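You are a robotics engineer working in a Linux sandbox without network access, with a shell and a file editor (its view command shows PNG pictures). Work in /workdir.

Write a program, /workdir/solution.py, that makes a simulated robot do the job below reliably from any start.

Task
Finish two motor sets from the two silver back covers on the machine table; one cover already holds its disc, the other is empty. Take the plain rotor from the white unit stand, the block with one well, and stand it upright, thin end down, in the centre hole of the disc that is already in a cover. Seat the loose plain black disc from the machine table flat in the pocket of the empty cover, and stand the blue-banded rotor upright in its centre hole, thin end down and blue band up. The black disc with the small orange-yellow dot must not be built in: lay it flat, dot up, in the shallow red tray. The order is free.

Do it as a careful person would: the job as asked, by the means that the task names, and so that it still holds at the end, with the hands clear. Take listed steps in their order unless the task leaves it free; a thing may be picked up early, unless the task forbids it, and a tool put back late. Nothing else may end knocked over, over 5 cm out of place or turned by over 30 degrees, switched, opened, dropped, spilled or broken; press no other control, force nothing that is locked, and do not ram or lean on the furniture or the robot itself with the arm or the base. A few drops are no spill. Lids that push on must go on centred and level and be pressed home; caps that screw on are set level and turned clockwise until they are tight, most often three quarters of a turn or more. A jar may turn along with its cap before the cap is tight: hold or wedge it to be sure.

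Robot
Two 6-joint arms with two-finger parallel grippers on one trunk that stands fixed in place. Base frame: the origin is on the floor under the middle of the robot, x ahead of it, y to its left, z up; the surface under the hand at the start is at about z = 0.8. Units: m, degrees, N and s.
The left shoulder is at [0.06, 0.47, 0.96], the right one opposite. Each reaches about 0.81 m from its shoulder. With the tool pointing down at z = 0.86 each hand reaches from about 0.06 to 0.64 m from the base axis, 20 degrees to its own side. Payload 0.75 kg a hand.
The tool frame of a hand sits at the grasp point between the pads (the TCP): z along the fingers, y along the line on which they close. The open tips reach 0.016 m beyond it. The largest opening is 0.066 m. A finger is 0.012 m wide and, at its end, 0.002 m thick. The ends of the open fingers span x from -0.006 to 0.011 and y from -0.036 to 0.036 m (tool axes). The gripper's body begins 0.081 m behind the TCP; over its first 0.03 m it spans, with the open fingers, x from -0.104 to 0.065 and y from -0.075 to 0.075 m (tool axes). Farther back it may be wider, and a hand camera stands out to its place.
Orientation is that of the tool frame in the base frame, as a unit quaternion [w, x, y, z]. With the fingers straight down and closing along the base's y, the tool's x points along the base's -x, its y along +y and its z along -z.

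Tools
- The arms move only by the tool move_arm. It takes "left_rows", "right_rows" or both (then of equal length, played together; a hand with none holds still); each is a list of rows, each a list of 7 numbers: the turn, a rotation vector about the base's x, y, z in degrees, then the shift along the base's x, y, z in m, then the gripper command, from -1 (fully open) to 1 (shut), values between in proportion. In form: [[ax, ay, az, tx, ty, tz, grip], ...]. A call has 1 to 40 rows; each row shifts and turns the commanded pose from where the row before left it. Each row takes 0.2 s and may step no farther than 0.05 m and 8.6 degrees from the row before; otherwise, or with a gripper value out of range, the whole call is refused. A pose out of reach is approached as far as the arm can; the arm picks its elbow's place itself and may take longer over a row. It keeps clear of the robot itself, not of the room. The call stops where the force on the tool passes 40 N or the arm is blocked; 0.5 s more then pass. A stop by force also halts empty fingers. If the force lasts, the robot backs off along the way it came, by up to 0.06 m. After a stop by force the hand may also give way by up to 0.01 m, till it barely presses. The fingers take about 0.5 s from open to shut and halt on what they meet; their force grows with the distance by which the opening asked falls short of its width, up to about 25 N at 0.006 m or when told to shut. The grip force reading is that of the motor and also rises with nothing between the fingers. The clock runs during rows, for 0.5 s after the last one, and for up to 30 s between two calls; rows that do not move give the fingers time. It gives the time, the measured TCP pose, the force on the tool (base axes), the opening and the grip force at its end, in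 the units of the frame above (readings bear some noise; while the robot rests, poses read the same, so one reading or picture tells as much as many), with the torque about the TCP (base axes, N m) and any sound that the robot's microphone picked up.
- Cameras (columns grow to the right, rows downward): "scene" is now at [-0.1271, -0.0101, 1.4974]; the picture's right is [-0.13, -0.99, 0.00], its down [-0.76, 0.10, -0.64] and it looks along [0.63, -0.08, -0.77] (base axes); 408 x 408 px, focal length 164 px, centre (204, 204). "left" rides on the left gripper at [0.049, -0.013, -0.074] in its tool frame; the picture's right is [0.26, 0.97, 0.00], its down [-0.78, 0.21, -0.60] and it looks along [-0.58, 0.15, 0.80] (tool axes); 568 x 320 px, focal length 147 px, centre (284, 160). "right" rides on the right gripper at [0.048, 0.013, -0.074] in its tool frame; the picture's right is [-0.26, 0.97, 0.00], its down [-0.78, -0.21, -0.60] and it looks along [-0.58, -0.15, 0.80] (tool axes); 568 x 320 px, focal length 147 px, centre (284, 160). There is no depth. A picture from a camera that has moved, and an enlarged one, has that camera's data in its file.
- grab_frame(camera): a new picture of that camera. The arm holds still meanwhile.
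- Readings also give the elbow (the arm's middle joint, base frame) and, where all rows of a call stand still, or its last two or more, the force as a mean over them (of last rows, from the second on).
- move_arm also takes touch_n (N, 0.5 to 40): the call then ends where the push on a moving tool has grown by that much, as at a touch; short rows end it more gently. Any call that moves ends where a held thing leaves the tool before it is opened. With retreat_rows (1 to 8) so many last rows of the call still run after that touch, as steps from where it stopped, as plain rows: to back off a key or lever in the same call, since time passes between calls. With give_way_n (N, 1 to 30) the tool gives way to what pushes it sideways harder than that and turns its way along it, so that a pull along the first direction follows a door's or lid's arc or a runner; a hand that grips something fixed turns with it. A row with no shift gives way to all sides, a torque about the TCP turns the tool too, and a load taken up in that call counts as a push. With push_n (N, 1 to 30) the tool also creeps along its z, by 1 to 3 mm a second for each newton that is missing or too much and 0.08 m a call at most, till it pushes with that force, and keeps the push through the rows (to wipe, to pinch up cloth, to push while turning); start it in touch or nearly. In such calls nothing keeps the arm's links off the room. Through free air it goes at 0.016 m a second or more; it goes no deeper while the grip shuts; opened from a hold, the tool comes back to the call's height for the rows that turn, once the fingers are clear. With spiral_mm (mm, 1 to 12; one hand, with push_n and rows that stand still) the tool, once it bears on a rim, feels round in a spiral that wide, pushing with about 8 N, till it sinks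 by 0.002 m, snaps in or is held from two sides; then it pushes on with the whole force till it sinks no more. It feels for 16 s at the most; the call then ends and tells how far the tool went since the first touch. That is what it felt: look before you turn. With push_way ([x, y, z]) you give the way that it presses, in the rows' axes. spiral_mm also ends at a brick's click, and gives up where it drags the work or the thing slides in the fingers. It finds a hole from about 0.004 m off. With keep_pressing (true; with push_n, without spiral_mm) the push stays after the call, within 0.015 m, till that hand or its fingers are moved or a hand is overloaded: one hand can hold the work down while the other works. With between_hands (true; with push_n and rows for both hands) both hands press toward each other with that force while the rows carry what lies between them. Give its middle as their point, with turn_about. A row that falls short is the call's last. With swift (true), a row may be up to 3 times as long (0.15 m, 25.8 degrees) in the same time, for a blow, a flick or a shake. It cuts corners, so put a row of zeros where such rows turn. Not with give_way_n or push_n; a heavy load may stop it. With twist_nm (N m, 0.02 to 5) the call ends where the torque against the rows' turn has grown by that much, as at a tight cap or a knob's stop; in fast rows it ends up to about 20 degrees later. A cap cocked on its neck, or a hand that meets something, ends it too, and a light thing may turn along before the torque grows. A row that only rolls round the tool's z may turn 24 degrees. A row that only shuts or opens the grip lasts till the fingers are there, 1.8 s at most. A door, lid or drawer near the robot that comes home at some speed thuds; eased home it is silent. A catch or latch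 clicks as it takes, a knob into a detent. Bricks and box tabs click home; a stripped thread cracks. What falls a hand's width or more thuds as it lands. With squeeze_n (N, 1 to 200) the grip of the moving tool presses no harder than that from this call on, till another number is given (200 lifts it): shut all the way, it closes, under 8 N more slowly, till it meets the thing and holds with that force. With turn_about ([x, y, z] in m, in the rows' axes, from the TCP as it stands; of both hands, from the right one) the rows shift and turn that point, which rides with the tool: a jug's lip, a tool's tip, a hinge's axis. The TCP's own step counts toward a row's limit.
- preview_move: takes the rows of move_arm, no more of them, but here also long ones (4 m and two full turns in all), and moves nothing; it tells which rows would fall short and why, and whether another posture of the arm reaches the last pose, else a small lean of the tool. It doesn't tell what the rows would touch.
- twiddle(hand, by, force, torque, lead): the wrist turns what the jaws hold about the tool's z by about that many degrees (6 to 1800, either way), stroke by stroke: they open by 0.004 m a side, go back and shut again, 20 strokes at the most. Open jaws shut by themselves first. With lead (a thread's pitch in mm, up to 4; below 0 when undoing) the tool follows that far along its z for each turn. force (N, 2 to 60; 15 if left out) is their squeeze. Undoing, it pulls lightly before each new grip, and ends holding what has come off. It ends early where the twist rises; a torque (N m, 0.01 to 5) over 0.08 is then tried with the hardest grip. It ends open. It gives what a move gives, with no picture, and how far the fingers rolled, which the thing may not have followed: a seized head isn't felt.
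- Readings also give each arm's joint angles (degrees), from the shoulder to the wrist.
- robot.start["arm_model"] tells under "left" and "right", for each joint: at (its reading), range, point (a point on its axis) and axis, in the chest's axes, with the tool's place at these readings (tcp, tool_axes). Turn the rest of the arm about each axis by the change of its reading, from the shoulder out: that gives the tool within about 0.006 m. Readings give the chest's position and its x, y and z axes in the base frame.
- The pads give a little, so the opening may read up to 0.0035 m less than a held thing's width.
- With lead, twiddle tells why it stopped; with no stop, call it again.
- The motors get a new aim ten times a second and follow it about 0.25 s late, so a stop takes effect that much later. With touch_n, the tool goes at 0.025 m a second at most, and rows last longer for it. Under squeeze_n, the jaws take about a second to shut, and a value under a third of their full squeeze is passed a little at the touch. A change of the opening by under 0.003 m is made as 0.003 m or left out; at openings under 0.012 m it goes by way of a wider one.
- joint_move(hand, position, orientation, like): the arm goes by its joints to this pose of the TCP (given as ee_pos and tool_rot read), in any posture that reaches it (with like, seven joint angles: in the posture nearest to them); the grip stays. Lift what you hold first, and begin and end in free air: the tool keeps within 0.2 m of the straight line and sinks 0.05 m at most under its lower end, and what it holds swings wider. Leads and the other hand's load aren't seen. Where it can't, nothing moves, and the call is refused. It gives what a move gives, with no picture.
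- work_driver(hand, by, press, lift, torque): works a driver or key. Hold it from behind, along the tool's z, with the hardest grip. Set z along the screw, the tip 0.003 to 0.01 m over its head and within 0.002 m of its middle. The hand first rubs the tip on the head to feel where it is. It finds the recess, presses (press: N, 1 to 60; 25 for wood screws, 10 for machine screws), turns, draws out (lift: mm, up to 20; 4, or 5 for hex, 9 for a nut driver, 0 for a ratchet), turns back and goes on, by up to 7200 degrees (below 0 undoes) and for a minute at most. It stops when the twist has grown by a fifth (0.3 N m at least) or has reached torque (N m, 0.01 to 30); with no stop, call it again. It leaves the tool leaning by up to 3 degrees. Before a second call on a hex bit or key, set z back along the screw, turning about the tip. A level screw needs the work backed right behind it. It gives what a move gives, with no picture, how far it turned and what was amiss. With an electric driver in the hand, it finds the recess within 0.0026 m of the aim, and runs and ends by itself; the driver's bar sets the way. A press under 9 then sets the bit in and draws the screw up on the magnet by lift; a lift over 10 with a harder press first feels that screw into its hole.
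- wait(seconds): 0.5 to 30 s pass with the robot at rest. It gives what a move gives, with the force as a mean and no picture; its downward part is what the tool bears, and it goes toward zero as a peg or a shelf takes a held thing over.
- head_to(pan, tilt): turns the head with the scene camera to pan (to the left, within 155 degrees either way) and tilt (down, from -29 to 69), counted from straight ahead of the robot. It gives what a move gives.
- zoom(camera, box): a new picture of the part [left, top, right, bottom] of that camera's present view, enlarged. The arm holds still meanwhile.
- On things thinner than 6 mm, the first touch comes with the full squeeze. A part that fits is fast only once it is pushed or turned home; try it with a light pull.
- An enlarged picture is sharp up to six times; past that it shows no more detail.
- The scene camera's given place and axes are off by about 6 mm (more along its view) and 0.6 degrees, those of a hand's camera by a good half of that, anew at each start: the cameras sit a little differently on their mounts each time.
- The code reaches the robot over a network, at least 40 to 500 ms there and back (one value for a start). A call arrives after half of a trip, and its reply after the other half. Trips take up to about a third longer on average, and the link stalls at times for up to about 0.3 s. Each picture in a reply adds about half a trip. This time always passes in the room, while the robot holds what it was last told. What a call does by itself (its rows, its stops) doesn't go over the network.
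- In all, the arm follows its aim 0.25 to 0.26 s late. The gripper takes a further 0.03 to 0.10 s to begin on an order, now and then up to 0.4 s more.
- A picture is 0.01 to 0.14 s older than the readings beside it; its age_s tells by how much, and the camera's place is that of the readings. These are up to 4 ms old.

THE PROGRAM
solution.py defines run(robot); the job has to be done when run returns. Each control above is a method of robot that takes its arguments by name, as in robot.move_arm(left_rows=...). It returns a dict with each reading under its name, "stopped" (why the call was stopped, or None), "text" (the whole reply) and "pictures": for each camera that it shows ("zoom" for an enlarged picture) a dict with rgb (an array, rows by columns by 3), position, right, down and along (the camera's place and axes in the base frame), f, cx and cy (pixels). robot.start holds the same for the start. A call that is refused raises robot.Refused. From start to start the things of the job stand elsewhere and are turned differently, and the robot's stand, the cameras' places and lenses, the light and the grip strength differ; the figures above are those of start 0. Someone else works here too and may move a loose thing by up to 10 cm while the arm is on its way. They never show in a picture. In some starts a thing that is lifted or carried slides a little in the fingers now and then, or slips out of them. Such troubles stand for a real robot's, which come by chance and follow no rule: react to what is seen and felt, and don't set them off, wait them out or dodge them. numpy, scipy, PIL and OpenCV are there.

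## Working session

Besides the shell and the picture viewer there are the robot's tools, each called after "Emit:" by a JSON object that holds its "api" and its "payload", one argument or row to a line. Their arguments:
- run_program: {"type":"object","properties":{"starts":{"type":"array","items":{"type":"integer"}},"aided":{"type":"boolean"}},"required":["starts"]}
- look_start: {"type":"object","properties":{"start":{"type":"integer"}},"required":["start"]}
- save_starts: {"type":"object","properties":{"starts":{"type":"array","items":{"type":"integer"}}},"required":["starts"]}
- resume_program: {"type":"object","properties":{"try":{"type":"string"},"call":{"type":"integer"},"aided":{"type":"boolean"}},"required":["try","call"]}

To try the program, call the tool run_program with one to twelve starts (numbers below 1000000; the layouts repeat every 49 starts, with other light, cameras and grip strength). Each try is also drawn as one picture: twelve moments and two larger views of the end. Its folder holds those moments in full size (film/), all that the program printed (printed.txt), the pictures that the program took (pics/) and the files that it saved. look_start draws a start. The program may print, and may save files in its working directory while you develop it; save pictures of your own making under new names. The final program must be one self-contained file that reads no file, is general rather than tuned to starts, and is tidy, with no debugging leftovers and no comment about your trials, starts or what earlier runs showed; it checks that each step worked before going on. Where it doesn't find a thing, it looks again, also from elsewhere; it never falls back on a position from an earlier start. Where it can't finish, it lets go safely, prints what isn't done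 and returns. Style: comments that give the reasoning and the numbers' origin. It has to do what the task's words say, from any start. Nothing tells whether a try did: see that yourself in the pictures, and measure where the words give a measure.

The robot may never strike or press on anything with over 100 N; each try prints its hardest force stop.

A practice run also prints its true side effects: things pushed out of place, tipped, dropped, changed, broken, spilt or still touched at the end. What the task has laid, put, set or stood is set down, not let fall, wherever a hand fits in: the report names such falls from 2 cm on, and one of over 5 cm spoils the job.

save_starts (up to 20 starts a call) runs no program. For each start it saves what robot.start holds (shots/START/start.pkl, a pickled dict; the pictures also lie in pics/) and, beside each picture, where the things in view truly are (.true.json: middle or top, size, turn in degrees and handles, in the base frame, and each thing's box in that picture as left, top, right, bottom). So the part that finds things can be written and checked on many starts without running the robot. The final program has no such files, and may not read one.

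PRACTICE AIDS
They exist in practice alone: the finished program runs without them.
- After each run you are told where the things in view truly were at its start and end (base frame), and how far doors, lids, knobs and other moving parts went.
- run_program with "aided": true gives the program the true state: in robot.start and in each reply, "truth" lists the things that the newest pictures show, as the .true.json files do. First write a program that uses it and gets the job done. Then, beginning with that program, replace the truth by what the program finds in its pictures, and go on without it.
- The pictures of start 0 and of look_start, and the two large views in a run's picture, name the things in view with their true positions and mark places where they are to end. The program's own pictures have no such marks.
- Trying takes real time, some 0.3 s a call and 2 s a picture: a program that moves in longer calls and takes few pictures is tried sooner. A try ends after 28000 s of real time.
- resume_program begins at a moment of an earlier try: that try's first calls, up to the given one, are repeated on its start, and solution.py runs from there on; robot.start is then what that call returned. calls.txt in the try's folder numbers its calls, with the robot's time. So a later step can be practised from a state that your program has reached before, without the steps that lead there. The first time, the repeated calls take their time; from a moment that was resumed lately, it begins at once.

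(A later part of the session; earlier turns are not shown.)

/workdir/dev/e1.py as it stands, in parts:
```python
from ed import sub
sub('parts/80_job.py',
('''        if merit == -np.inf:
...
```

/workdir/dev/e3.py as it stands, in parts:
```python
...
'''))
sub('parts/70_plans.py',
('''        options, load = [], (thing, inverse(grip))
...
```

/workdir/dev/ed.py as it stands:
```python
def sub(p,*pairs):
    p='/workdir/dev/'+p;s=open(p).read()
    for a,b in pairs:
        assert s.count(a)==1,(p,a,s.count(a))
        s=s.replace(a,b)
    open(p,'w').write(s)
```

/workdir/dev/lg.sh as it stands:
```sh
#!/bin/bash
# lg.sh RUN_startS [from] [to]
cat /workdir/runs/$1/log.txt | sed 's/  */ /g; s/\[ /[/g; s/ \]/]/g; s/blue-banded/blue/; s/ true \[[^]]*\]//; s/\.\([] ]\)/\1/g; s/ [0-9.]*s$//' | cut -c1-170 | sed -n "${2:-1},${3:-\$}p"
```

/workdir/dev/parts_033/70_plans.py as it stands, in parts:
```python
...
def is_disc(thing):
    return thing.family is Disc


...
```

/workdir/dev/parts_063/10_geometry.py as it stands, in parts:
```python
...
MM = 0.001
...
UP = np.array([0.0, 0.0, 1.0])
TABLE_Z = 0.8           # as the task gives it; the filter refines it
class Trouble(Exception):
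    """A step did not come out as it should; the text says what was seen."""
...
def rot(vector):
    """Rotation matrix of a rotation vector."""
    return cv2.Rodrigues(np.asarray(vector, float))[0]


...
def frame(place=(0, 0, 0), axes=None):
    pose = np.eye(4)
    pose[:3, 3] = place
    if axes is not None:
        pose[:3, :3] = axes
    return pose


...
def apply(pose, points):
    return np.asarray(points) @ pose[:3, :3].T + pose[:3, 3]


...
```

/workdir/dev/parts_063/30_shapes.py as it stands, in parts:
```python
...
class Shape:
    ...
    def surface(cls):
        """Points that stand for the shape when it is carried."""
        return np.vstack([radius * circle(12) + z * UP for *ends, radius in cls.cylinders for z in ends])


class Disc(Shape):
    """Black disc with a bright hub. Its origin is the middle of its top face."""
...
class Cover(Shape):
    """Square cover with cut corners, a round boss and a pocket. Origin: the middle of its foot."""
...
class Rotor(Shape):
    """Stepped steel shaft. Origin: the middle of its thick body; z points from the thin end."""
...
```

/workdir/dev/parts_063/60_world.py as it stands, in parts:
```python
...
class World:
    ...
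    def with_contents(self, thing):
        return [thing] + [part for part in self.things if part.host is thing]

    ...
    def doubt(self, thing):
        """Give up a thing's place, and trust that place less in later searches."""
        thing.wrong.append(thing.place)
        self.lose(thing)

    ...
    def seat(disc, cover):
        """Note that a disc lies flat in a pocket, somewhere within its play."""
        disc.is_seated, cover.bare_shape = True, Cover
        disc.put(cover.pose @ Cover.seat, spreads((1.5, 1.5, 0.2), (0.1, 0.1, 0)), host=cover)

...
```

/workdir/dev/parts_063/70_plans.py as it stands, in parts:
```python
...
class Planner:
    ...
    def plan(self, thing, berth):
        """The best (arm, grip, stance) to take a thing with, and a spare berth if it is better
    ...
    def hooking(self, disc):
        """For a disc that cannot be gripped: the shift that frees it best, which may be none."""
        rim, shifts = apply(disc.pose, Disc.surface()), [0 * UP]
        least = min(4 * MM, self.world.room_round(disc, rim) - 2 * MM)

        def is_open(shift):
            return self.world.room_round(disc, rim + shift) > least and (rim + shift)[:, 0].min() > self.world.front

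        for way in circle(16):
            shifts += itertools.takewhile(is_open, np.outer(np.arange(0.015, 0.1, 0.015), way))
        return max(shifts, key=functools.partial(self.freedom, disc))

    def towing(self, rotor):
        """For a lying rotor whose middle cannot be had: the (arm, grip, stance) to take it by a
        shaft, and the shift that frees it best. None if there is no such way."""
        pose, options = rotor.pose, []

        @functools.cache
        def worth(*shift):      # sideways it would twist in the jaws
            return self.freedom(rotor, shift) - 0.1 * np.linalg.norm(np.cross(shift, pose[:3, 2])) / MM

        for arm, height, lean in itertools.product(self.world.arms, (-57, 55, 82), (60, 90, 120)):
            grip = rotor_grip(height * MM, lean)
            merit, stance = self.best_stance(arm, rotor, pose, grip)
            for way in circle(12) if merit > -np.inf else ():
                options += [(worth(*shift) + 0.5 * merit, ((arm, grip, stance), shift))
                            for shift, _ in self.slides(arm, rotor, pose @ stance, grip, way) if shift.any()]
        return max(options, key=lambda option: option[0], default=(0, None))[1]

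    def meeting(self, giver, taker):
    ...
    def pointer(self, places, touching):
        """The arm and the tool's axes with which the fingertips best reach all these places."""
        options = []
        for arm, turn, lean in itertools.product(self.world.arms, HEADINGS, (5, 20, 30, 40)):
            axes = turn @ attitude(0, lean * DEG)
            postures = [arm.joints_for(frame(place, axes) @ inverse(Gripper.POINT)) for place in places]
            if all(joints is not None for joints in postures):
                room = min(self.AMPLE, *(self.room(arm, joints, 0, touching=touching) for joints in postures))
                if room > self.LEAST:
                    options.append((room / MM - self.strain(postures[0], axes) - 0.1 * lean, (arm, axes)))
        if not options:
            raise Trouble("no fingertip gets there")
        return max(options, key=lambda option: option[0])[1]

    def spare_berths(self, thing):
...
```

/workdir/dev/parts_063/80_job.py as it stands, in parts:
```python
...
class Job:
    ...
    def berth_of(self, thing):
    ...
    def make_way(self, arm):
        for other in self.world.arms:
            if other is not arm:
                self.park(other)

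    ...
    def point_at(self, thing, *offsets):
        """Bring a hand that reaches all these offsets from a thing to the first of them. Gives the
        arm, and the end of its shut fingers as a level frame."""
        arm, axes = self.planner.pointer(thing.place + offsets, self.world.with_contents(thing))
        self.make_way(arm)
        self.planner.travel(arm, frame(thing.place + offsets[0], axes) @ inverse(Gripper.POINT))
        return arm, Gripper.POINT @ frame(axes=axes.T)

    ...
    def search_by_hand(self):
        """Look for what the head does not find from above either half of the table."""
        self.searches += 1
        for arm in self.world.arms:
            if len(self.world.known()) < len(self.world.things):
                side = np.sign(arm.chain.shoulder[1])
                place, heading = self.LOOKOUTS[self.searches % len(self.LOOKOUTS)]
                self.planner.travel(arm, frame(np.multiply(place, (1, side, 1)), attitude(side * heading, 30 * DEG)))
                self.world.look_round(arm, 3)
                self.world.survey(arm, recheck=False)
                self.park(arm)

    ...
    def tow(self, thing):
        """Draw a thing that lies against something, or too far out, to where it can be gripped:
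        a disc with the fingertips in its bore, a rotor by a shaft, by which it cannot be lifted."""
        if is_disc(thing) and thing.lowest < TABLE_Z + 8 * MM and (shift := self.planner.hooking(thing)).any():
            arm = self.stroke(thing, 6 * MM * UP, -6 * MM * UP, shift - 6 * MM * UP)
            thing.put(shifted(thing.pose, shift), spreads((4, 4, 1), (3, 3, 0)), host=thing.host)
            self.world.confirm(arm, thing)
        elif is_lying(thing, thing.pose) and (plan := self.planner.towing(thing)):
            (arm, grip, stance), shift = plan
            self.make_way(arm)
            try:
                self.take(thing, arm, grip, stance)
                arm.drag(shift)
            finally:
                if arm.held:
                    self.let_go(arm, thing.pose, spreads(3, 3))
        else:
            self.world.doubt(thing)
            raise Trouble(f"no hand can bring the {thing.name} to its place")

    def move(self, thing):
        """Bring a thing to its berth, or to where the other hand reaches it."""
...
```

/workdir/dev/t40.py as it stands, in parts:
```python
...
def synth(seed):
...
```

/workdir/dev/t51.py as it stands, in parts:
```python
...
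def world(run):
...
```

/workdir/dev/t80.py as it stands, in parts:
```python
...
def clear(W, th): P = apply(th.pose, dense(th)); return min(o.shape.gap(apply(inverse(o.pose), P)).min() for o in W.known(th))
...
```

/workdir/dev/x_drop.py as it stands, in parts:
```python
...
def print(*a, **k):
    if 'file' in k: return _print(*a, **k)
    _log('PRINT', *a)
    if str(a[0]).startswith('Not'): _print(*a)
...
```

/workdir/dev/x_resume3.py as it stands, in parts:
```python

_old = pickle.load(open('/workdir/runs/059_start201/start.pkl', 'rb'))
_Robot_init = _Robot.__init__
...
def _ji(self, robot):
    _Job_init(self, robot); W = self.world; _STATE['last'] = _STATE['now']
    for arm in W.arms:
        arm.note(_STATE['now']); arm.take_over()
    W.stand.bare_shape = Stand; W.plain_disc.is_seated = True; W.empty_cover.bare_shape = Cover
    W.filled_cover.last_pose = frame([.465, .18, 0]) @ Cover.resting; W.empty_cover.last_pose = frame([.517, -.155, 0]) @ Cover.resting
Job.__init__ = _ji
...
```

```bash
cd /workdir/dev; ./lg.sh 063_start224 108 150 | cut -c1-170 | head -70; cat parts/30_shapes.py | sed -n 1,200p
```

```text
 194.7 c86 fingers left True [-1.5 2.8 -4.6 0 -0 -0]
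 194.7 c87 v046 left dotted disc ok f262 sup 0.98 n 102 sur 1.5 err [4.1 -1.5 -0.2] tilt 0.1/0
 194.7 c88 v047 left stand ok f433 sup 1.00 n 61 sur 2.2 err [4.6 -0.6 -0] tilt 0.1/0
 194.7 c89 v048 left filled cover ok f219 sup 0.72 n 34 sur 1.1 err [3.9 -0.3 0] tilt 0.1/0
 194.7 c89 v049 left built-in disc FAIL f219 None err [2.9 -0.1 0.5] tilt 0.1/0
 194.7 c89 v050 left plain rotor ok f219 sup 0.62 n 47 sur 1.6 err [3.1 -0.1 0.6] tilt 0.3/0
 200.1 c90 line miss [-0.6 -0.1 0.1 -0.2 0] F [1 -2 -2] over -4.2
 200.1 c91 v051 left dotted disc ok f212 sup 0.98 n 102 sur 1.2 err [3.5 -0.6 -0.2] tilt 0.1/0
 203.1 c92 line miss [-0 1.8 -0.6 0.1 -0] F [-2 2 -1] over -4.1
 203.1 c93 v052 left dotted disc ok f199 sup 0.99 n 96 sur 1.1 err [3.5 -0.3 -0.2] tilt 0.1/0
 205.7 c94 edge miss [-0.6 0.4 -0.1 -0.6 -0.3] F [-3 2 -1]
 207.5 c95 jaws 0 -> 58.8
 207.5 c96 v053 left dotted disc HELD ok f475 sup 0.98 n 90 sur 0.3 err [2.7 -0.5 0.3] tilt 0.7/0
 207.5 c96 taken; grip error [-0.4 0.1 -0.3 -0.3 -1.2 0]
 207.5 c96 ASIDE dotted disc [[0 0 1]
 [0.4 0.1 0.8]]
 211.9 c97 line miss [1 -0.3 0.5 -0.1 -0.2] F [3 -4 -4] over -3.6
 211.9 c97 relieved q [41.6 22.9 100.6 2.1 41.2 -9] over -3.6 limit 10.7
 214.2 c98 travel left to [394.9 122 853.8] miss [-1.2 1.4 -0.7 0.3 0.2 0.3] q [44.6 24 99 6.2 42.2 -21.2] zero [-0.4 0.4 -0.4 0.5 -0.1 1.3]
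 214.2 c99 v054 left stand ok f406 sup 0.98 n 40 sur 1.6 err [4.5 -0.6 -0] tilt 0.2/0
 214.2 c99 v055 left dotted disc HELD ok f406 sup 0.97 n 63 sur 0.7 err [3.3 -0.4 0.5] tilt 0.6/1
 214.2 c100 v056 left empty cover ok f883 sup 0.81 n 58 sur 1.8 err [5.6 -1.1 -0.1] tilt 0.1/0
 214.2 c100 v057 left plain disc ok f883 sup 1.00 n 40 sur 2.1 err [5.9 -1.2 0.2] tilt 0.1/0
 218.0 c101 line miss [0.5 -0.4 -0.1 -0.1 0.1] F [1 -2 -5] over -3.3
 220.6 c102 line miss [1.1 -1.1 4.3 -0.6 -0.4] F [-3 5 -2] over -3.3
 222.4 c103 jaws 66 -> 65.9
 225.9 c104 line miss [0.2 0.3 0.3 -0.2 -0.1] F [4 -3 -1] over -4.2
 235.0 c105 travel left to [330 440 1040] miss [1.4 -2 0.8 0.2 -0.5 -0.3] q [7.4 -16.7 111.3 -0.8 85.1 5.3] zero [-0.5 0.4 -0.3 0.5 -0.1 1.3]
 235.0 c105 TAKE dotted disc right lean 35
 236.8 c106 jaws 66 -> 65.9
 245.1 c107 travel right to [393 114.8 883.9] miss [0 -0.4 -1.9 0.1 0.1 0.1] q [60.1 49.1 53.6 0.8 43.6 3.2] zero [0.2 -0.1 0.2 -0.8 -1.4 -2.9]
 245.1 c107 fingers right True [0.2 0.6 5.1 0 0.1 -0]
 245.1 c108 v058 right dotted disc ok f287 sup 1.00 n 104 sur 1.8 err [5.1 1 -0.2] tilt 0.2/0
 245.1 c109 v059 right stand ok f380 sup 0.98 n 56 sur 2.0 err [5.3 1 -0] tilt 0.2/0
 245.1 c110 v060 right filled cover ok f394 sup 0.82 n 49 sur 0.7 err [3.9 1.3 0] tilt 0.1/0
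 245.1 c110 v061 right built-in disc ok f394 sup 0.52 n 14 sur 1.5 err [3 1.4 0.3] tilt 0.1/0
 245.1 c110 v062 right plain rotor ok f394 sup 0.66 n 76 sur 2.5 err [3.3 1.8 0.5] tilt 0.3/0
 250.2 c111 line miss [-1.9 -0.2 -0.5 -0.1 0.3] F [4 10 -2] over -1.6
 250.2 c112 v063 right dotted disc ok f413 sup 1.00 n 104 sur 0.6 err [3.7 0.7 -0] tilt 0.3/0
 252.9 c113 edge miss [-1 0.5 0.6 0.3 0.1] F [4 7 -1]
 255.0 c114 line miss [1 -0.6 0.7 0.1 -0.3] F [9 16 -2] over -1.6
 255.0 c115 v064 right dotted disc ok f414 sup 0.97 n 101 sur 0.4 err [3.6 0.7 -0] tilt 0.3/0
 257.6 c116 edge miss [0.2 -1.1 -0.7 0.3 -0.1] F [-4 -9 -3]
# ---------------------------------------------------------------- shapes
# The parts' sizes were measured on enlarged pictures. An outline is a table with one row per
# edge point: place (3), tangent (3), direction in which the look grows (3), look (1).

def edge_rows(points, tangents, outward, look):
    rows = np.empty((len(points), 10))
    rows[:, :3], rows[:, 3:6], rows[:, 6:9], rows[:, 9] = points, tangents, outward, look
    return rows


def ring(radius, height, count, look, sign=1):
    outward = circle(count)
    tangents = outward[:, [1, 0, 2]] * [-1, 1, 0]
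    return edge_rows(radius * outward + height * UP, tangents, sign * outward, look)


def segment(start, end, count, outward, look):
    points = start + (np.arange(count)[:, None] + 0.5) / count * (end - start)
    return edge_rows(points, unit(end - start), outward, look)


def prism_rim(corners, height, look):
    """Top rim of an upright prism, its corners given counterclockwise; a point every 7 mm."""
    corners = np.c_[corners, np.full(len(corners), height)]
    return np.vstack([segment(a, b, round(np.linalg.norm(b - a) / (7 * MM)), unit(np.cross(b - a, UP)), look)
                      for a, b in zip(corners, np.roll(corners, -1, 0))])


def lifted(rows, height):
    return rows + height * np.eye(10)[2]


def facing(rim, eye):
    """Which rows of an upright wall's rim lie on the side toward the eye."""
    return ((eye - rim[:, :3])[:, :2] * rim[:, 6:8]).sum(1) > 0


def wall_outline(rim, depth, eye):
    """Outline of an upright body from its top rim: the near side shows the foot instead."""
    rim = rim.copy()
    rim[facing(rim, eye), 2] -= depth
    return rim


def rectangle(half_x, half_y):
    return np.array([[half_x, half_y], [-half_x, half_y], [-half_x, -half_y], [half_x, -half_y]])


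def patch(radii, height):
    """Points on level rings, where a colour is looked for."""
    return np.vstack([radius * MM * circle(60) + height * UP for radius in radii])


def behind(cylinders, points, eye):
    """Which points are hidden from the eye by coaxial cylinders (bottom, top, radius)."""
    ray = eye - points + 1e-9
    a, b = (ray[:, :2] ** 2).sum(1), (ray[:, :2] * points[:, :2]).sum(1)
    hidden = np.zeros(len(points), bool)
    for bottom, top, radius in cylinders:
        slack = 0.2 * MM        # so that a body does not hide its own outline
        square = b ** 2 - a * ((points[:, :2] ** 2).sum(1) - (radius - slack) ** 2)
        root = np.sqrt(np.maximum(square, 0))
        ends = (np.array([[bottom + slack], [top - slack]]) - points[:, 2]) / ray[:, 2]
        enter = np.maximum(np.maximum((-b - root) / a, ends.min(0)), 0)
        hidden |= (square > 0) & (enter < np.minimum(np.minimum((root - b) / a, ends.max(0)), 1))
    return hidden


def gap_from(*beyond):
    """Distance from a body, given how far points lie beyond its bounds; negative inside."""
    beyond = np.column_stack(beyond)
    return np.linalg.norm(np.maximum(beyond, 0), axis=1) + np.minimum(beyond.max(1), 0)


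class Shape:
    """cylinders hide what is behind them; colour is found at the points of spots; misfit is the
    share by which a fitted outline may be off in size.

    A search tries the turns in yaws, up to the angle after which the shape repeats, and ends at
    a support of sure. It slides one outline over a whole cell of the table; the taller the shape,
    the smaller the cell has to be for top and foot to stay within 1 mm of their places.
    """

    cylinders, colour, spots, misfit = [], None, None, 0.003
    yaws, sure, cell = [0.0], 0.58, 0.12

    @classmethod
    def bare(cls, rows, pose, screens=()):
        """The rows that a camera sees past the shape itself and past screens (pose, cylinders)."""
        eye = inverse(pose)[:3, 3]
        for into, cylinders in [(np.eye(4), cls.cylinders), *screens]:
            rows = rows[~behind(cylinders, apply(into, rows[:, :3]), apply(into, eye))]
        return rows

    @classmethod
    def edges(cls, pose, screens=()):
        return cls.bare(cls.outline(inverse(pose)[:3, 3]), pose, screens)

    @classmethod
    def has_colour(cls, view, pose, screens=()):
        return not cls.colour or view.share(cls.colour, apply(pose, cls.bare(cls.spots, pose, screens))) > 0.4

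    @classmethod
    def gap(cls, points):
        radii, z = np.hypot(points[:, 0], points[:, 1]), points[:, 2]
        return np.min([gap_from(radii - radius, np.maximum(bottom - z, z - top))
                       for bottom, top, radius in cls.cylinders], 0)

    @classmethod
    def surface(cls):
        """Points that stand for the shape when it is carried."""
        return np.vstack([radius * circle(12) + z * UP for *ends, radius in cls.cylinders for z in ends])


class Disc(Shape):
    """Black disc with a bright hub. Its origin is the middle of its top face."""

    RADIUS, THICKNESS, HUB, MASS = 29.5 * MM, 9 * MM, 9 * MM, 0.15
    cylinders = [(-THICKNESS, 0, RADIUS)]
    colour, spots, sure = "black", patch(range(12, 28, 2), 0), 0.8
    rim, hub = ring(RADIUS, 0, 64, BRIGHTER), ring(HUB, 0, 40, BRIGHTER, -1)
    resting, underside = frame((0, 0, TABLE_Z + THICKNESS)), frame(-THICKNESS * UP, rot([np.pi, 0, 0]))

    @classmethod
    def outline(cls, eye):
        return np.vstack([wall_outline(cls.rim, cls.THICKNESS, eye), cls.hub])

    @classmethod
    def has_dot(cls, view, pose):
        return view.share("yellow", apply(pose, cls.spots)) > 0.006     # it is a fiftieth of the face


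class SeatedDisc(Disc):
    """In a pocket's shade the black rim does not show; the hub does."""

    @classmethod
    def outline(cls, eye):
        return cls.hub


class Cover(Shape):
    """Square cover with cut corners, a round boss and a pocket. Origin: the middle of its foot."""

    HALF, CORNER, PLATE, TOP = 40 * MM, 26.1 * MM, 20 * MM, 24 * MM
    FLOOR, POCKET, MOUTH = 13 * MM, 31.5 * MM, 32.7 * MM
    yaws, cell, resting = np.arange(0, 90, 10) * DEG, 0.06, frame((0, 0, TABLE_Z))
    rim = prism_rim([(HALF, CORNER), (CORNER, HALF), (-CORNER, HALF), (-HALF, CORNER), (-HALF, -CORNER),
                     (-CORNER, -HALF), (CORNER, -HALF), (HALF, -CORNER)], PLATE, ANY_EDGE)
    mouth = ring(MOUTH, TOP, 32, ANY_EDGE)
    seat = frame((0, 0, FLOOR + Disc.THICKNESS))

    @classmethod
    def outline(cls, eye):
        return np.vstack([wall_outline(cls.rim, cls.PLATE, eye), cls.mouth])

    @classmethod
    def gap(cls, points):
        across = np.abs(points[:, :2])
        corner = (across.sum(1) - cls.HALF - cls.CORNER) / np.sqrt(2)
        return gap_from(np.maximum(across.max(1) - cls.HALF, corner), points[:, 2] - cls.TOP)


class FullCover(Cover):
    """With a disc in it, whose hub shows even where glare hides the cover's edges."""

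    colour, spots = Disc.colour, apply(Cover.seat, Disc.spots)

    @classmethod
    def outline(cls, eye):
        return np.vstack([super().outline(eye), lifted(Disc.hub, cls.seat[2, 3])])


class EmptyCover(Cover):
    """The bearing on the pocket's floor is matt: hole, light ring, dark seal, light ring."""

    bearing = np.vstack([ring(radius * MM, Cover.FLOOR, 24, BRIGHTER, sign)
                         for radius, sign in ((6.8, 1), (9.2, -1), (11.9, 1))])

    @classmethod
    def outline(cls, eye):
        points = cls.bearing[:, :3]
        at_mouth = points + (eye - points) * (cls.TOP - cls.FLOOR) / (eye[2] - cls.FLOOR)
        return np.vstack([super().outline(eye), cls.bearing[np.hypot(*at_mouth[:, :2].T) < cls.POCKET]])


class Rotor(Shape):
    """Stepped steel shaft. Origin: the middle of its thick body; z points from the thin end."""

    FOOT, RADIUS, MASS = -67 * MM, 20 * MM, 0.65
    cylinders = (np.array([(0, 24, 6), (24, 30, 8.5), (30, 36, 12), (36, 98, 20), (98, 104, 11),
                           (104, 160, 9.5)]) * MM + [FOOT, FOOT, 0])
    yaws, resting = np.arange(0, 360, 5) * DEG, frame((0, 0, TABLE_Z + RADIUS), rot([0, np.pi / 2, 0]))
    foot, on_foot = frame(FOOT * UP), frame(-FOOT * UP)     # the foot in the rotor's frame, and the reverse
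    misfit = 0.03       # as the light falls, the end plates show one edge or the other
    # The chamfered foot, two steps, the body's ends and the chamfered top; the seams in the body.
    rims, seams = (np.vstack([ring(radius * MM, (height - 67) * MM, count, ANY_EDGE) for height, radius, count in rings])
                   for rings in ([(0, 5, 16), (24, 8.5, 12), (30, 12, 12), (36, 20, 24), (98, 20, 24), (160, 8.5, 12)],
                                 [(38.2, 20, 20), (67, 20, 24), (95.8, 20, 20)]))
    flank = np.vstack([segment(np.array([radius, 0, bottom + MM]), np.array([radius, 0, top - MM]), count, UP, 0)
                       for (bottom, top, radius), count in zip(cylinders, (12, 2, 2, 18, 1, 12))])
```

```bash
cd /workdir/dev; cat > t94.py <<'E'
from t40 import *
np.set_printoptions(precision=3)
J, rng, off, put = synth(0); W = J.world; P = J.planner; W.stand.bare_shape = Stand
def at(th, x, y, z=0, yaw=0): th.put(frame((x, y, z), rot(yaw*UP)) @ th.family.resting, np.zeros(6))
W.front=.313
at(W.stand,.527,.115); at(W.filled_cover,.465,.28); at(W.empty_cover,.52,-.04); at(W.tray,.72,-.21); at(W.blue_rotor,.505,-.203)
W.built_in_disc.put(W.filled_cover.pose @ Cover.seat, np.zeros(6), host=W.filled_cover); W.seat(W.plain_disc, W.empty_cover)
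W.plain_rotor.put(W.filled_cover.pose @ Rotor.on_foot, np.zeros(6), host=W.filled_cover)
for x in (.58,.60,.62,.64,.66,.68):
    row=[]
    for y in (-.04,-.01,.016,.05,.09):
        at(W.dotted_disc,x,y,.022)
        p=P.plan(W.dotted_disc, J.berth_of(W.dotted_disc)); P.tried.clear()
        s=P.hooking(W.dotted_disc)
        try: pt=P.pointer(W.dotted_disc.place+[36*MM*UP,6*MM*UP,-6*MM*UP,s-6*MM*UP],[W.dotted_disc])[0].side
        except Trouble: pt=None
        row.append('%5s %5s'%(p[0][0].side if p else None, pt))
    print(x,' | '.join(row),flush=True)
E
OMP_NUM_THREADS=1 python3 t94.py; grep -a -i "empty\|cover\|tray" ../runs/063_start224/*.txt | head -5
```

```text
0.58 right right | right right | right right |  left  None |  None  None
0.6 right right | right right | right  None |  None  None |  None  None
0.62 right right | right  None | right  None |  None  None |  None  None
0.64 right right | right  None |  None  None |  None  None |  None  None
0.66 right  None |  None  None |  None  None |  None  None |  None  None
0.68  None  None |  None  None |  None  None |  None  None |  None  None
../runs/063_start224/log.txt:  13.1 c13  find tray Tray at [ 727.4 -180.7  815. ] tilt 0.0
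../runs/063_start224/log.txt:  13.1 c13  find filled cover FullCover err [ 6.9 -4.   0. ] tilt 0.0/0 true [0.465, 0.28, 0.812]
../runs/063_start224/log.txt:  13.1 c13  find empty cover EmptyCover err [  30.1 -332.1   -0. ] tilt 0.0/0 true [0.465, 0.28, 0.812]
../runs/063_start224/log.txt:  57.2 c18    v005 left empty cover  ok f881 sup 0.80 n 110 sur 1.9 err [ 5.2 -3.5 -0.1] tilt 0.0/0 true [0.489, -0.047, 0.812] 0.1s
../runs/063_start224/log.txt:  86.4 c32    v011 left filled cover  ok f436 sup 0.95 n 38 sur 0.9 err [ 3.6 -2.8  0. ] tilt 0.0/0 true [0.465, 0.28, 0.812] 0.1s
```

```bash
cd /workdir/dev; python3 - <<'E'
from ed import sub
sub('parts/70_plans.py',
('''        """For a disc that cannot be gripped: the shift that frees it best, which may be none."""
        rim, shifts = apply(disc.pose, Disc.surface()), [0 * UP]
''','''        """For a disc that cannot be gripped: the shift that frees it best, which may be none."""
        if disc.lowest > TABLE_Z + 8 * MM or not self.pointer([disc.place], [disc]):
            return 0 * UP
        rim, shifts = apply(disc.pose, Disc.surface()), [0 * UP]
'''),
('''        """The arm and the tool's axes with which the fingertips best reach all these places."""''',
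 '''        """The arm and the tool's axes with which the fingertips best reach all these places, or None."""'''),
('''        if not options:
            raise Trouble("no fingertip gets there")
        return max(options, key=lambda option: option[0])[1]
''','''        return max(options, key=lambda option: option[0], default=(0, None))[1]
'''))
sub('parts/80_job.py',
('''        arm, axes = self.planner.pointer(thing.place + offsets, self.world.with_contents(thing))
''','''        pointer = self.planner.pointer(thing.place + offsets, self.world.with_contents(thing))
        if not pointer:
            raise Trouble(f"no fingertip gets to the {thing.name}")
        arm, axes = pointer
'''),
('''        if is_disc(thing) and thing.lowest < TABLE_Z + 8 * MM and (shift := self.planner.hooking(thing)).any():''',
 '''        if is_disc(thing) and (shift := self.planner.hooking(thing)).any():'''),
('''        else:
            self.world.doubt(thing)
            raise Trouble(f"no hand can bring the {thing.name} to its place")
''','''        else:       # it may lie on something flat, and so nearer than it looks from the head
            self.world.doubt(thing)
            self.search_by_hand()
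            raise Trouble(f"no hand could bring the {thing.name} to its place from where it was seen")
'''),
('''                place, heading = self.LOOKOUTS[self.searches % len(self.LOOKOUTS)]
''','''                place, heading = self.LOOKOUTS[self.searches % len(self.LOOKOUTS)]
                self.make_way(arm)
'''))
E
sed -e 's/059_start201/063_start224/' -e 's/\[.465, .18, 0\]/[.465, .28, 0]/' -e 's/\[.517, -.155, 0\]/[.489, -.047, 0]/' x_resume3.py | head -n -4 > x_resume4.py; tail -5 x_resume4.py; ./build.sh x_resume4.py; ./lg.sh 063_start224 | grep -n -A12 "c119\|c12[0-2] " | cut -c1-170 | head -50; sed -n 118,126p ../runs/063_start224/calls.txt | cut -c1-150
```

```text
    W.stand.bare_shape = Stand; W.plain_disc.is_seated = True; W.empty_cover.bare_shape = Cover
    W.filled_cover.last_pose = frame([.465, .28, 0]) @ Cover.resting; W.empty_cover.last_pose = frame([.489, -.047, 0]) @ Cover.resting
Job.__init__ = _ji
_wrap(Job, 'tow', lambda s, r, t: 'TOWED', lambda s, t: 'TOW')
_wrap(Job, 'stroke', lambda s, r, *a: 'STROKED', lambda s, t, *a: 'STROKE %s' % (np.array(a) / MM).round().tolist())
155: 264.3 c119 line miss [0.2 0.6 2.1 0.1 -0.2] F [4 7 -2] over -0.7
156: 264.3 c120 v066 right dotted disc HELD ok f515 sup 0.91 n 84 sur 0.2 err [4 0.8 -0.1] tilt 0.1/0
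157: 264.3 c120 relieved q [59.8 50.5 55 0.7 41.1 2.8] over -0.7 limit 10.7
158: 272.9 c121 PRINT the right arm stopped: stopped in row 31 (right hand): the held thing left the tool; the commanded pose is now the measured one
159: 272.9 c121 PRINT the dotted disc is not in the fingers, which read 0 mm
160: 274.7 c122 jaws 14 -> 14.1
161- 286.2 c124 travel right to [330 -440 1040] miss [0.8 1.1 -3.4 -0.3 0.2 0.1] q [6.4 -15.8 111.1 0.6 86.4 9.4] zero [0.4 -0.1 0.3 -0.9 -1.6 -2.8]
162- 286.2 c124 fingers right True [0.2 0.6 5.1 -0 0.1 0]
163- 286.2 c124 fingers left True [-1.3 2.7 -4.7 -0.1 -0.1 -0.1]
164- 286.2 c133 v067 scene stand ok f950 sup 0.94 n 90 sur 0.6 err [5.3 1.2 -0] tilt 0.2/0
165- 286.2 c133 v068 scene tray ok f950 sup 1.00 n 78 sur 0.6 err [6.8 1.5 -0] tilt 0.1/0
166- 286.2 c133 v069 scene filled cover ok f950 sup 0.93 n 55 sur 0.4 err [4.3 1 0] tilt 0.0/0
167- 286.2 c133 v070 scene empty cover ok f950 sup 0.86 n 62 sur 1.1 err [5.8 0.8 -0.1] tilt 0.1/0
168- 286.2 c133 v071 scene blue rotor ok f950 sup 0.70 n 122 sur 0.7 err [5.6 1.3 -0] tilt 90.0/90
169- 286.2 c133 v072 scene plain rotor ok f950 sup 0.82 n 88 sur 0.9 err [3.4 1.2 0.5] tilt 0.3/0
170- 286.2 c133 find dotted disc Disc err [27.4 1.5 -22.1] tilt 0.1/0
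171- 286.2 c133 STOCK done [1, 1, 0, 0]
172- 286.2 c133 PRINT no fingertip gets there
118 260.1 s zoom
119 264.3 s move_arm
120 264.7 s zoom
121 272.9 s move_arm
122 274.7 s move_arm
123 283.8 s move_arm
124 286.2 s move_arm
125 286.7 s grab_frame
126 287.3 s zoom
```

Emit:
{"api": "resume_program", "payload": {
  "try": "063_start224",
  "call": 124,
  "aided": true
}}

```text
start 224: the program ran to its end; ended at 896 s after 295 calls; force stops 2, the hardest at 40 N; side effects: none; picture: runs/064_start224/film.png
truly, at the start (base frame, m): rotor middle [0.527, 0.115, 0.912], turned -90.0 degrees; inertia disc bore top [0.465, 0.28, 0.798], turned -102.0 degrees; inertia disc middle [0.39, -0.111, 0.804], turned 40.0 degrees; back cover pocket top [0.489, -0.047, 0.813], turned -100.0 degrees; blue banded rotor middle [0.505, -0.203, 0.82], turned -90.0 degrees; inertia disc bore top [0.39, -0.111, 0.785], turned -137.0 degrees; test disc middle [0.412, 0.151, 0.806], turned -179.0 degrees; red reject tray top [0.719, -0.176, 0.803], turned -65.0 degrees; back cover middle [0.489, -0.047, 0.812], turned -98.0 degrees; bench scale middle [0.46, -0.4, 0.809], turned -90.0 degrees; top drawer middle [0.486, 0.676, 0.637], slid to 0.0 (shut 0.0, open 0.34); bench scale tare button middle [0.374, -0.455, 0.819], slid to -0.0 (shut 0.0, open 0.002); back button middle [0.622, 0.45, 0.839], slid to -0.0 (shut 0.0, open 0.004)
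truly, at the end (base frame, m): rotor middle [0.49, -0.047, 0.88], turned -100.0 degrees; inertia disc bore top [0.465, 0.28, 0.798], turned -102.0 degrees; inertia disc middle [0.49, -0.047, 0.817], turned 38.0 degrees; back cover pocket top [0.489, -0.047, 0.813], turned -100.0 degrees; blue banded rotor middle [0.466, 0.279, 0.88], turned -113.0 degrees; inertia disc bore top [0.49, -0.047, 0.798], turned -139.0 degrees; test disc middle [0.696, -0.185, 0.81], turned 75.0 degrees; red reject tray top [0.719, -0.176, 0.803], turned -65.0 degrees; bench scale tare button middle [0.374, -0.455, 0.819], slid to -0.0 (shut 0.0, open 0.002); bench scale middle [0.46, -0.4, 0.809], turned -90.0 degrees; gauge measure button middle [0.395, -0.618, 0.842], slid to -0.0 (shut 0.0, open 0.004); gauge probe middle [0.45, -0.694, 0.955], slid to -0.0 (shut 0.0, open 0.06); inertia disc middle [0.465, 0.28, 0.817], turned -90.0 degrees; back cover middle [0.465, 0.28, 0.812], turned -90.0 degrees; back button middle [0.622, 0.45, 0.839], slid to -0.0 (shut 0.0, open 0.004); press button middle [0.622, 0.4, 0.839], slid to -0.0 (shut 0.0, open 0.004)
truly, parts that move: top drawer slides from 0 (shut) to 340 (open) mm: 0 at the start, 0 to 0 on the way, 0 at the end; bench scale tare button slides from 0 (shut) to 2 (open) mm: -0 at the start, -0 to -0 on the way, -0 at the end; back button slides from 0 (shut) to 4 (open) mm: -0 at the start, -0 to -0 on the way, -0 at the end; gauge measure button slides from 0 (shut) to 4 (open) mm: -0 at the start, -0 to -0 on the way, -0 at the end; gauge probe slides from 0 (shut) to 60 (open) mm: -0 at the start, -0 to -0 on the way, -0 at the end; arbor press ram slides from 0 (shut) to 39 (open) mm: 0 at the start, 0 to 0 on the way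, 0 at the end; gauge air valve turns from 0 (shut) to 90 (open) degrees: 0 at the start, 0 to 0 on the way, 0 at the end; cupboard door turns from 0 (shut) to 100 (open) degrees: 0 at the start, 0 to 0 on the way, 0 at the end
no hand could bring the dotted disc to its place from where it was seen
no hand could bring the dotted disc to its place from where it was seen
the left arm stopped: stopped in row 4 (left hand): the force on the tool passed its limit at 40 N (the readings are from after the stop); the commanded pose is now the measured one
the left hand cannot set the dotted disc down there
the left arm stopped: stopped in row 5 (left hand): the force on the tool passed its limit at 40 N (the readings are from after the stop); the commanded pose is now the measured one
the right arm stopped: stopped in row 6 (right hand): the held thing left the tool; the commanded pose is now the measured one
the blue-banded rotor is not in the fingers, which read 0 mm
```

```bash
cd /workdir/dev; ./lg.sh 064_start224 | cut -c1-170 | grep -v " v[0-9][0-9][0-9] " | head -120
```

```text
 0.0 c1 fingers right True [0.5 1.3 3.3 0.2 -0.1 -0]
 0.0 c2 fingers left True [-1.6 2.9 -4.6 0.1 0 0]
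 0.0 c11 find stand Stand at [535 110 834] tilt 0.0
 0.0 c11 find tray Tray at [727.7 -181.1 815] tilt 0.0
 0.0 c11 find filled cover FullCover err [30.8 -331 0] tilt 0.0/0
 0.0 c11 find empty cover Cover err [7.2 -3.4 -0] tilt 0.0/0
 0.0 c11 find dotted disc Disc err [24.8 -4.4 -22.1] tilt 0.1/0
 0.0 c11 find blue rotor BlueRotor err [2.1 -3.5 -0] tilt 90.0/90
 0.0 c11 find plain rotor Rotor err [3.3 -5.4 0] tilt 0.1/0
 0.0 c11 STOCK done [0, 1, 0, 0]
 0.0 c11 TAKE plain rotor left lean 45
 317.4 c12 jaws 54 -> 54.0
 323.9 c13 travel left to [469.2 347.9 946.3] miss [-0 -0.6 0.5 -0.2 0.3 0.2] q [-2.6 17.1 101 48 72.4 -112] zero [0 0 0 0 0 0]
 323.9 c13 fingers left True [-1.6 2.9 -4.6 0.1 0 0]
 329.1 c17 line miss [-0.2 0.4 -0.3 -0.3 0.2] F [4 1 -2] over -4.6
 333.6 c19 line miss [0.4 0.1 0.7 -0.1 -0.1] F [-6 0 -1] over -4.3
 336.2 c21 jaws 0 -> 39.6
 336.2 c22 taken; grip error [-0.5 -0.2 1.7 -0.1 0.4 -0]
 336.2 c22 SET plain rotor
 340.6 c23 line miss [-0.1 0.1 1.2 -0.2 -0.2] F [4 -1 -10] over -1.8
 340.6 c24 relieved q [6.8 20.8 101.6 50.8 65.8 -114.6] over -1.9 limit 10.7
 349.0 c25 travel left to [490.4 -46.7 920.3] miss [0.3 1 -1.8 0.3 -0 0.1] q [40.8 51.4 46.7 40.8 55.7 -66.4] zero [-0 0.2 -0.2 0.4 0 1.4]
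 353.6 c29 line miss [0.9 0.1 0 0.1 -0.2] F [6 -7 -9] over 2.7
 357.9 c33 edge miss [0.8 1.7 0.2 0 0.6] F [8 -7 -9]
 359.7 c34 edge miss [0.4 0.2 0.2 0.1 -0.2] F [-8 6 -11]
 361.4 c35 dip miss [1.1 0.7 1.7 0.5 0] F [-8 6 -11]
 363.2 c36 edge miss [0.9 0.1 -0.2 0 0.1] F [10 -8 -9]
 365.0 c37 edge miss [0.6 0.1 0.2 0 0.6] F [2 0 -9]
 366.7 c38 dip miss [0.6 0.9 -0.3 0.5 0.9] F [0 -1 -10]
 369.1 c39 line miss [1.4 -3.1 7.6 -0.7 -0.1] F [-6 4 -9] over 2.8
 374.4 c44 jaws 54 -> 54.0
 378.3 c45 line miss [0.4 0.8 0.1 0.2 -0.3] F [-4 3 -3] over -1.9
 378.3 c47 TOW
 378.3 c47 SEARCH
 388.6 c48 travel left to [330 440 1040] miss [0.2 -0.3 -0.4 0.4 0.1 -0.3] q [6.8 -16.3 111.1 -0.9 85.6 5] zero [-0.1 0.1 -0.1 0.5 -0.2 1.4]
 395.2 c49 travel right to [420 -120 1060] miss [-0.4 -0.8 1.1 0.1 -0.3 0.1] q [53.4 14.8 75.4 -25 72.2 57.3] zero [0 0 0 0 0 0]
 395.2 c65 find dotted disc Disc err [2.4 -1.1 0] tilt 1.0/0
 431.8 c66 travel right to [330 -440 1040] miss [-0.4 0.6 -0.6 0 0.3 -0.1] q [5.7 -16.1 110.5 1.1 86.5 8.2] zero [0.8 -0.1 0.5 -1.1 -1.1 -1.6]
 431.8 c66 PRINT no hand could bring the dotted disc to its place from where it was seen
 431.8 c66 fingers right True [0.4 1.3 3.3 0.2 0 -0]
 431.8 c66 fingers left True [-1.4 2.9 -4.6 0.1 -0.1 -0.1]
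 431.8 c75 STOCK done [1, 1, 0, 0]
 431.8 c75 TOW
 431.8 c75 SEARCH
 442.6 c76 travel right to [460 -240 1060] miss [-1.3 -0.8 -0.1 0 0.2 -0.2] q [23.8 1.9 92.4 15.6 59.8 -28.2] zero [0.7 -0.1 0.5 -1.1 -1.1 -1.6]
 442.6 c92 find dotted disc MISSING
 459.8 c93 travel right to [330 -440 1040] miss [1.1 0.9 0.5 -0.1 0.1 -0.3] q [6.2 -16.3 111 0.5 86.9 9.8] zero [0.3 0.4 -0.3 -0.5 -1.4 -2.9]
 463.5 c94 travel left to [460 240 1060] miss [-2.2 0.3 1.2 -0.3 0 -0] q [25.1 1.4 93.3 14.4 58.7 -31.6] zero [-0.6 0.2 -0.3 0.5 -0.1 1.4]
 463.5 c110 find dotted disc MISSING
 490.3 c111 travel left to [330 440 1040] miss [1.7 -0.8 -1.9 0.3 -0.1 -0.1] q [7.3 -16.1 111.2 -0.8 85 5.2] zero [-0.6 0.1 -0 0.5 -0.1 1.3]
 490.3 c111 PRINT no hand could bring the dotted disc to its place from where it was seen
 490.3 c111 fingers right True [0.5 1.2 3.3 0.2 -0 -0.1]
 490.3 c111 fingers left True [-1.4 2.9 -4.6 0.1 -0 -0.1]
 490.3 c120 find dotted disc Disc err [-9.5 1.9 12.5] tilt 1.5/0
 490.3 c120 STOCK done [1, 1, 0, 0]
 490.3 c120 TAKE dotted disc left lean 35
 503.1 c121 jaws 66 -> 65.9
 516.0 c123 travel left to [585.3 22.5 918.7] miss [-0.8 0.5 -3.7 0.1 0.3 0.1] q [39.8 54.4 36.5 4.7 55.7 -8.3] zero [-0.6 0.1 -0.1 0.5 -0.1 1.3]
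 516.0 c123 fingers left True [-1.4 2.9 -4.6 0.1 -0 -0.1]
 524.4 c127 line miss [-1.3 1.1 -3.1 0.3 0.4] F [-10 8 -3] over -1.2
 527.1 c129 edge miss [-0.4 1.1 -1 0.5 0.4] F [9 -7 1]
 529.3 c130 line miss [-1.1 0.3 -2.6 0.4 0.3] F [-13 9 -4] over -1.2
 531.9 c132 edge miss [0.9 -0.1 -0.9 0 0.1] F [1 -1 -3]
 533.6 c133 edge miss [0.9 -0 -1.1 -0 0] F [25 -21 0]
 535.4 c134 edge miss [0.8 0.1 1.1 0.1 0.2] F [17 -15 0]
 537.2 c135 edge miss [-0.9 1.4 -0.4 0.4 0.7] F [-7 6 -2]
 539.0 c136 edge miss [-1.1 0.1 -1.6 -0 0.7] F [19 -18 -1]
 540.7 c137 edge miss [-0.8 -0.3 -1.5 -0 0.3] F [-8 6 -4]
 542.5 c138 jaws 0 -> 59.6
 542.5 c139 taken; grip error [-0.6 0 -1.2 -0.3 0.2 0]
 542.5 c139 ASIDE dotted disc [[0 0 1]
 [0.4 0.1 0.8]]
 545.7 c140 line miss [-0.8 -0.2 -1 -0.3 0.2] F [20 -15 -2] over -0.2
 547.7 c141 relieved q [39.4 59.3 36.5 4.4 54 -9.8] over -0.2 limit 10.7
 550.1 c142 PRINT the left arm stopped: stopped in row 4 (left hand): the force on the tool passed its limit at 40 N (the readings are from after the stop); the commanded
 553.1 c143 line miss [0.7 -0.1 2.2 -0.1 -0.4] F [4 -3 -2] over -0.2
 553.1 c143 SET dotted disc
 553.1 c144 PRINT the left hand cannot set the dotted disc down there
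 553.1 c144 ASIDE dotted disc None
 553.1 c144 relieved q [39.5 57.8 32.5 3.5 57.8 -9] over -0.2 limit 10.7
 556.5 c145 PRINT the left arm stopped: stopped in row 5 (left hand): the force on the tool passed its limit at 40 N (the readings are from after the stop); the commanded
 556.5 c145 ASIDE dotted disc None
 556.5 c145 relieved q [39.5 56.8 31.5 3.5 57.9 -9] over -0.2 limit 10.7
 566.1 c146 travel left to [392.6 -114.3 852.7] miss [0.5 0.9 -2.9 0.3 -0 0.1] q [61 51.2 55.7 -1.4 38.6 -0.5] zero [-0.6 0.1 -0 0.5 -0.2 1.4]
 570.0 c149 line miss [0.1 1.1 -2.5 0.1 0] F [1 2 -5] over -0.6
 572.4 c150 line miss [0.8 -2.8 6.9 -0.5 -0.3] F [2 -5 -1] over -0.6
 574.1 c151 jaws 66 -> 65.9
 577.7 c152 line miss [-0.1 -0.5 1.2 -0.1 -0.2] F [9 -16 0] over -1.7
 577.7 c152 fingers right True [0.5 1.2 3.3 0.2 -0 -0.1]
 586.5 c153 travel left to [330 440 1040] miss [0.1 0.1 -1.3 -0.1 0 -0.1] q [6.8 -16.4 111.5 -0.3 85.2 4.6] zero [-0.6 0.1 -0.1 0.4 -0.2 1.5]
 586.5 c153 fingers left True [-1.4 3 -4.6 0.1 -0.1 -0.1]
 586.5 c162 STOCK done [1, 1, 0, 0]
 586.5 c162 TAKE blue rotor right lean 110
 596.4 c163 jaws 54 -> 54.0
 602.3 c164 travel right to [502 -202 914.6] miss [0.6 -2.1 -0.3 -0.2 -0.1 -0.3] q [35.2 24.1 86.6 -14 55 45.4] zero [0.3 0.4 -0.3 -0.5 -1.4 -2.9]
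 602.3 c164 fingers right True [0.5 1.2 3.3 0.2 -0 -0.1]
 606.8 c167 line miss [-0.1 0.8 0.3 0 -0.1] F [5 3 0] over -3.7
 611.0 c169 line miss [-2.1 0.2 -1.8 -0 0.2] F [-3 0 -3] over -3.5
 613.6 c171 edge miss [1 0.6 1.6 -0 -0.5] F [7 6 -2]
 615.4 c172 jaws 0 -> 39.2
 615.4 c173 taken; grip error [-2 -0 0.7 -0.7 -0.3 0]
 615.4 c173 ASIDE blue rotor [[0.5 0.9 0]
 [0.4 0 0.8]]
 615.4 c173 DRAG [-15 -0 -0]
 618.7 c174 line miss [1.5 -1.4 0.1 -0.3 -0.2] F [3 2 -1] over -2.8
 622.0 c176 PRINT the right arm stopped: stopped in row 6 (right hand): the held thing left the tool; the commanded pose is now the measured one
 622.0 c176 PRINT the blue rotor is not in the fingers, which read 0 mm
 623.8 c177 jaws 14 -> 14.1
 630.1 c178 travel right to [330 -440 1040] miss [-2.8 -0.5 -9.7 -0.5 1.1 0.3] q [6.3 -16.3 113 0.1 85.8 9.3] zero [0.2 0.4 -0.3 -0.5 -1.3 -3]
 630.1 c178 fingers right True [0.5 1.2 3.3 0.2 -0 -0.1]
 630.1 c178 fingers left True [-1.4 2.9 -4.6 0.1 -0.1 -0.1]
 630.1 c187 find blue rotor BlueRotor err [6.7 0.1 0] tilt 90.0/90
 630.1 c187 STOCK done [1, 1, 0, 0]
 630.1 c187 TAKE blue rotor right lean 55
 646.2 c188 jaws 54 -> 54.0
 660.7 c190 travel right to [491.4 -208.5 889.4] miss [-0.9 -2.3 -3.3 -0.2 0.7 -0.1] q [22.3 61.8 28.7 25.4 119.6 27.2] zero [0.3 0.4 -0.3 -0.5 -1.3 -3]
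 660.7 c190 fingers right True [0.5 1.2 3.3 0.2 -0 -0.1]
 665.6 c194 line miss [-1.7 -0.8 -5.9 -0 0.8] F [16 6 -2] over -1.8
 668.4 c196 edge miss [2.3 1 7.4 0 -1.2] F [11 5 0]
 670.2 c197 edge miss [0.5 -0.4 -0.2 0 -0.2] F [-16 -7 -3]
```

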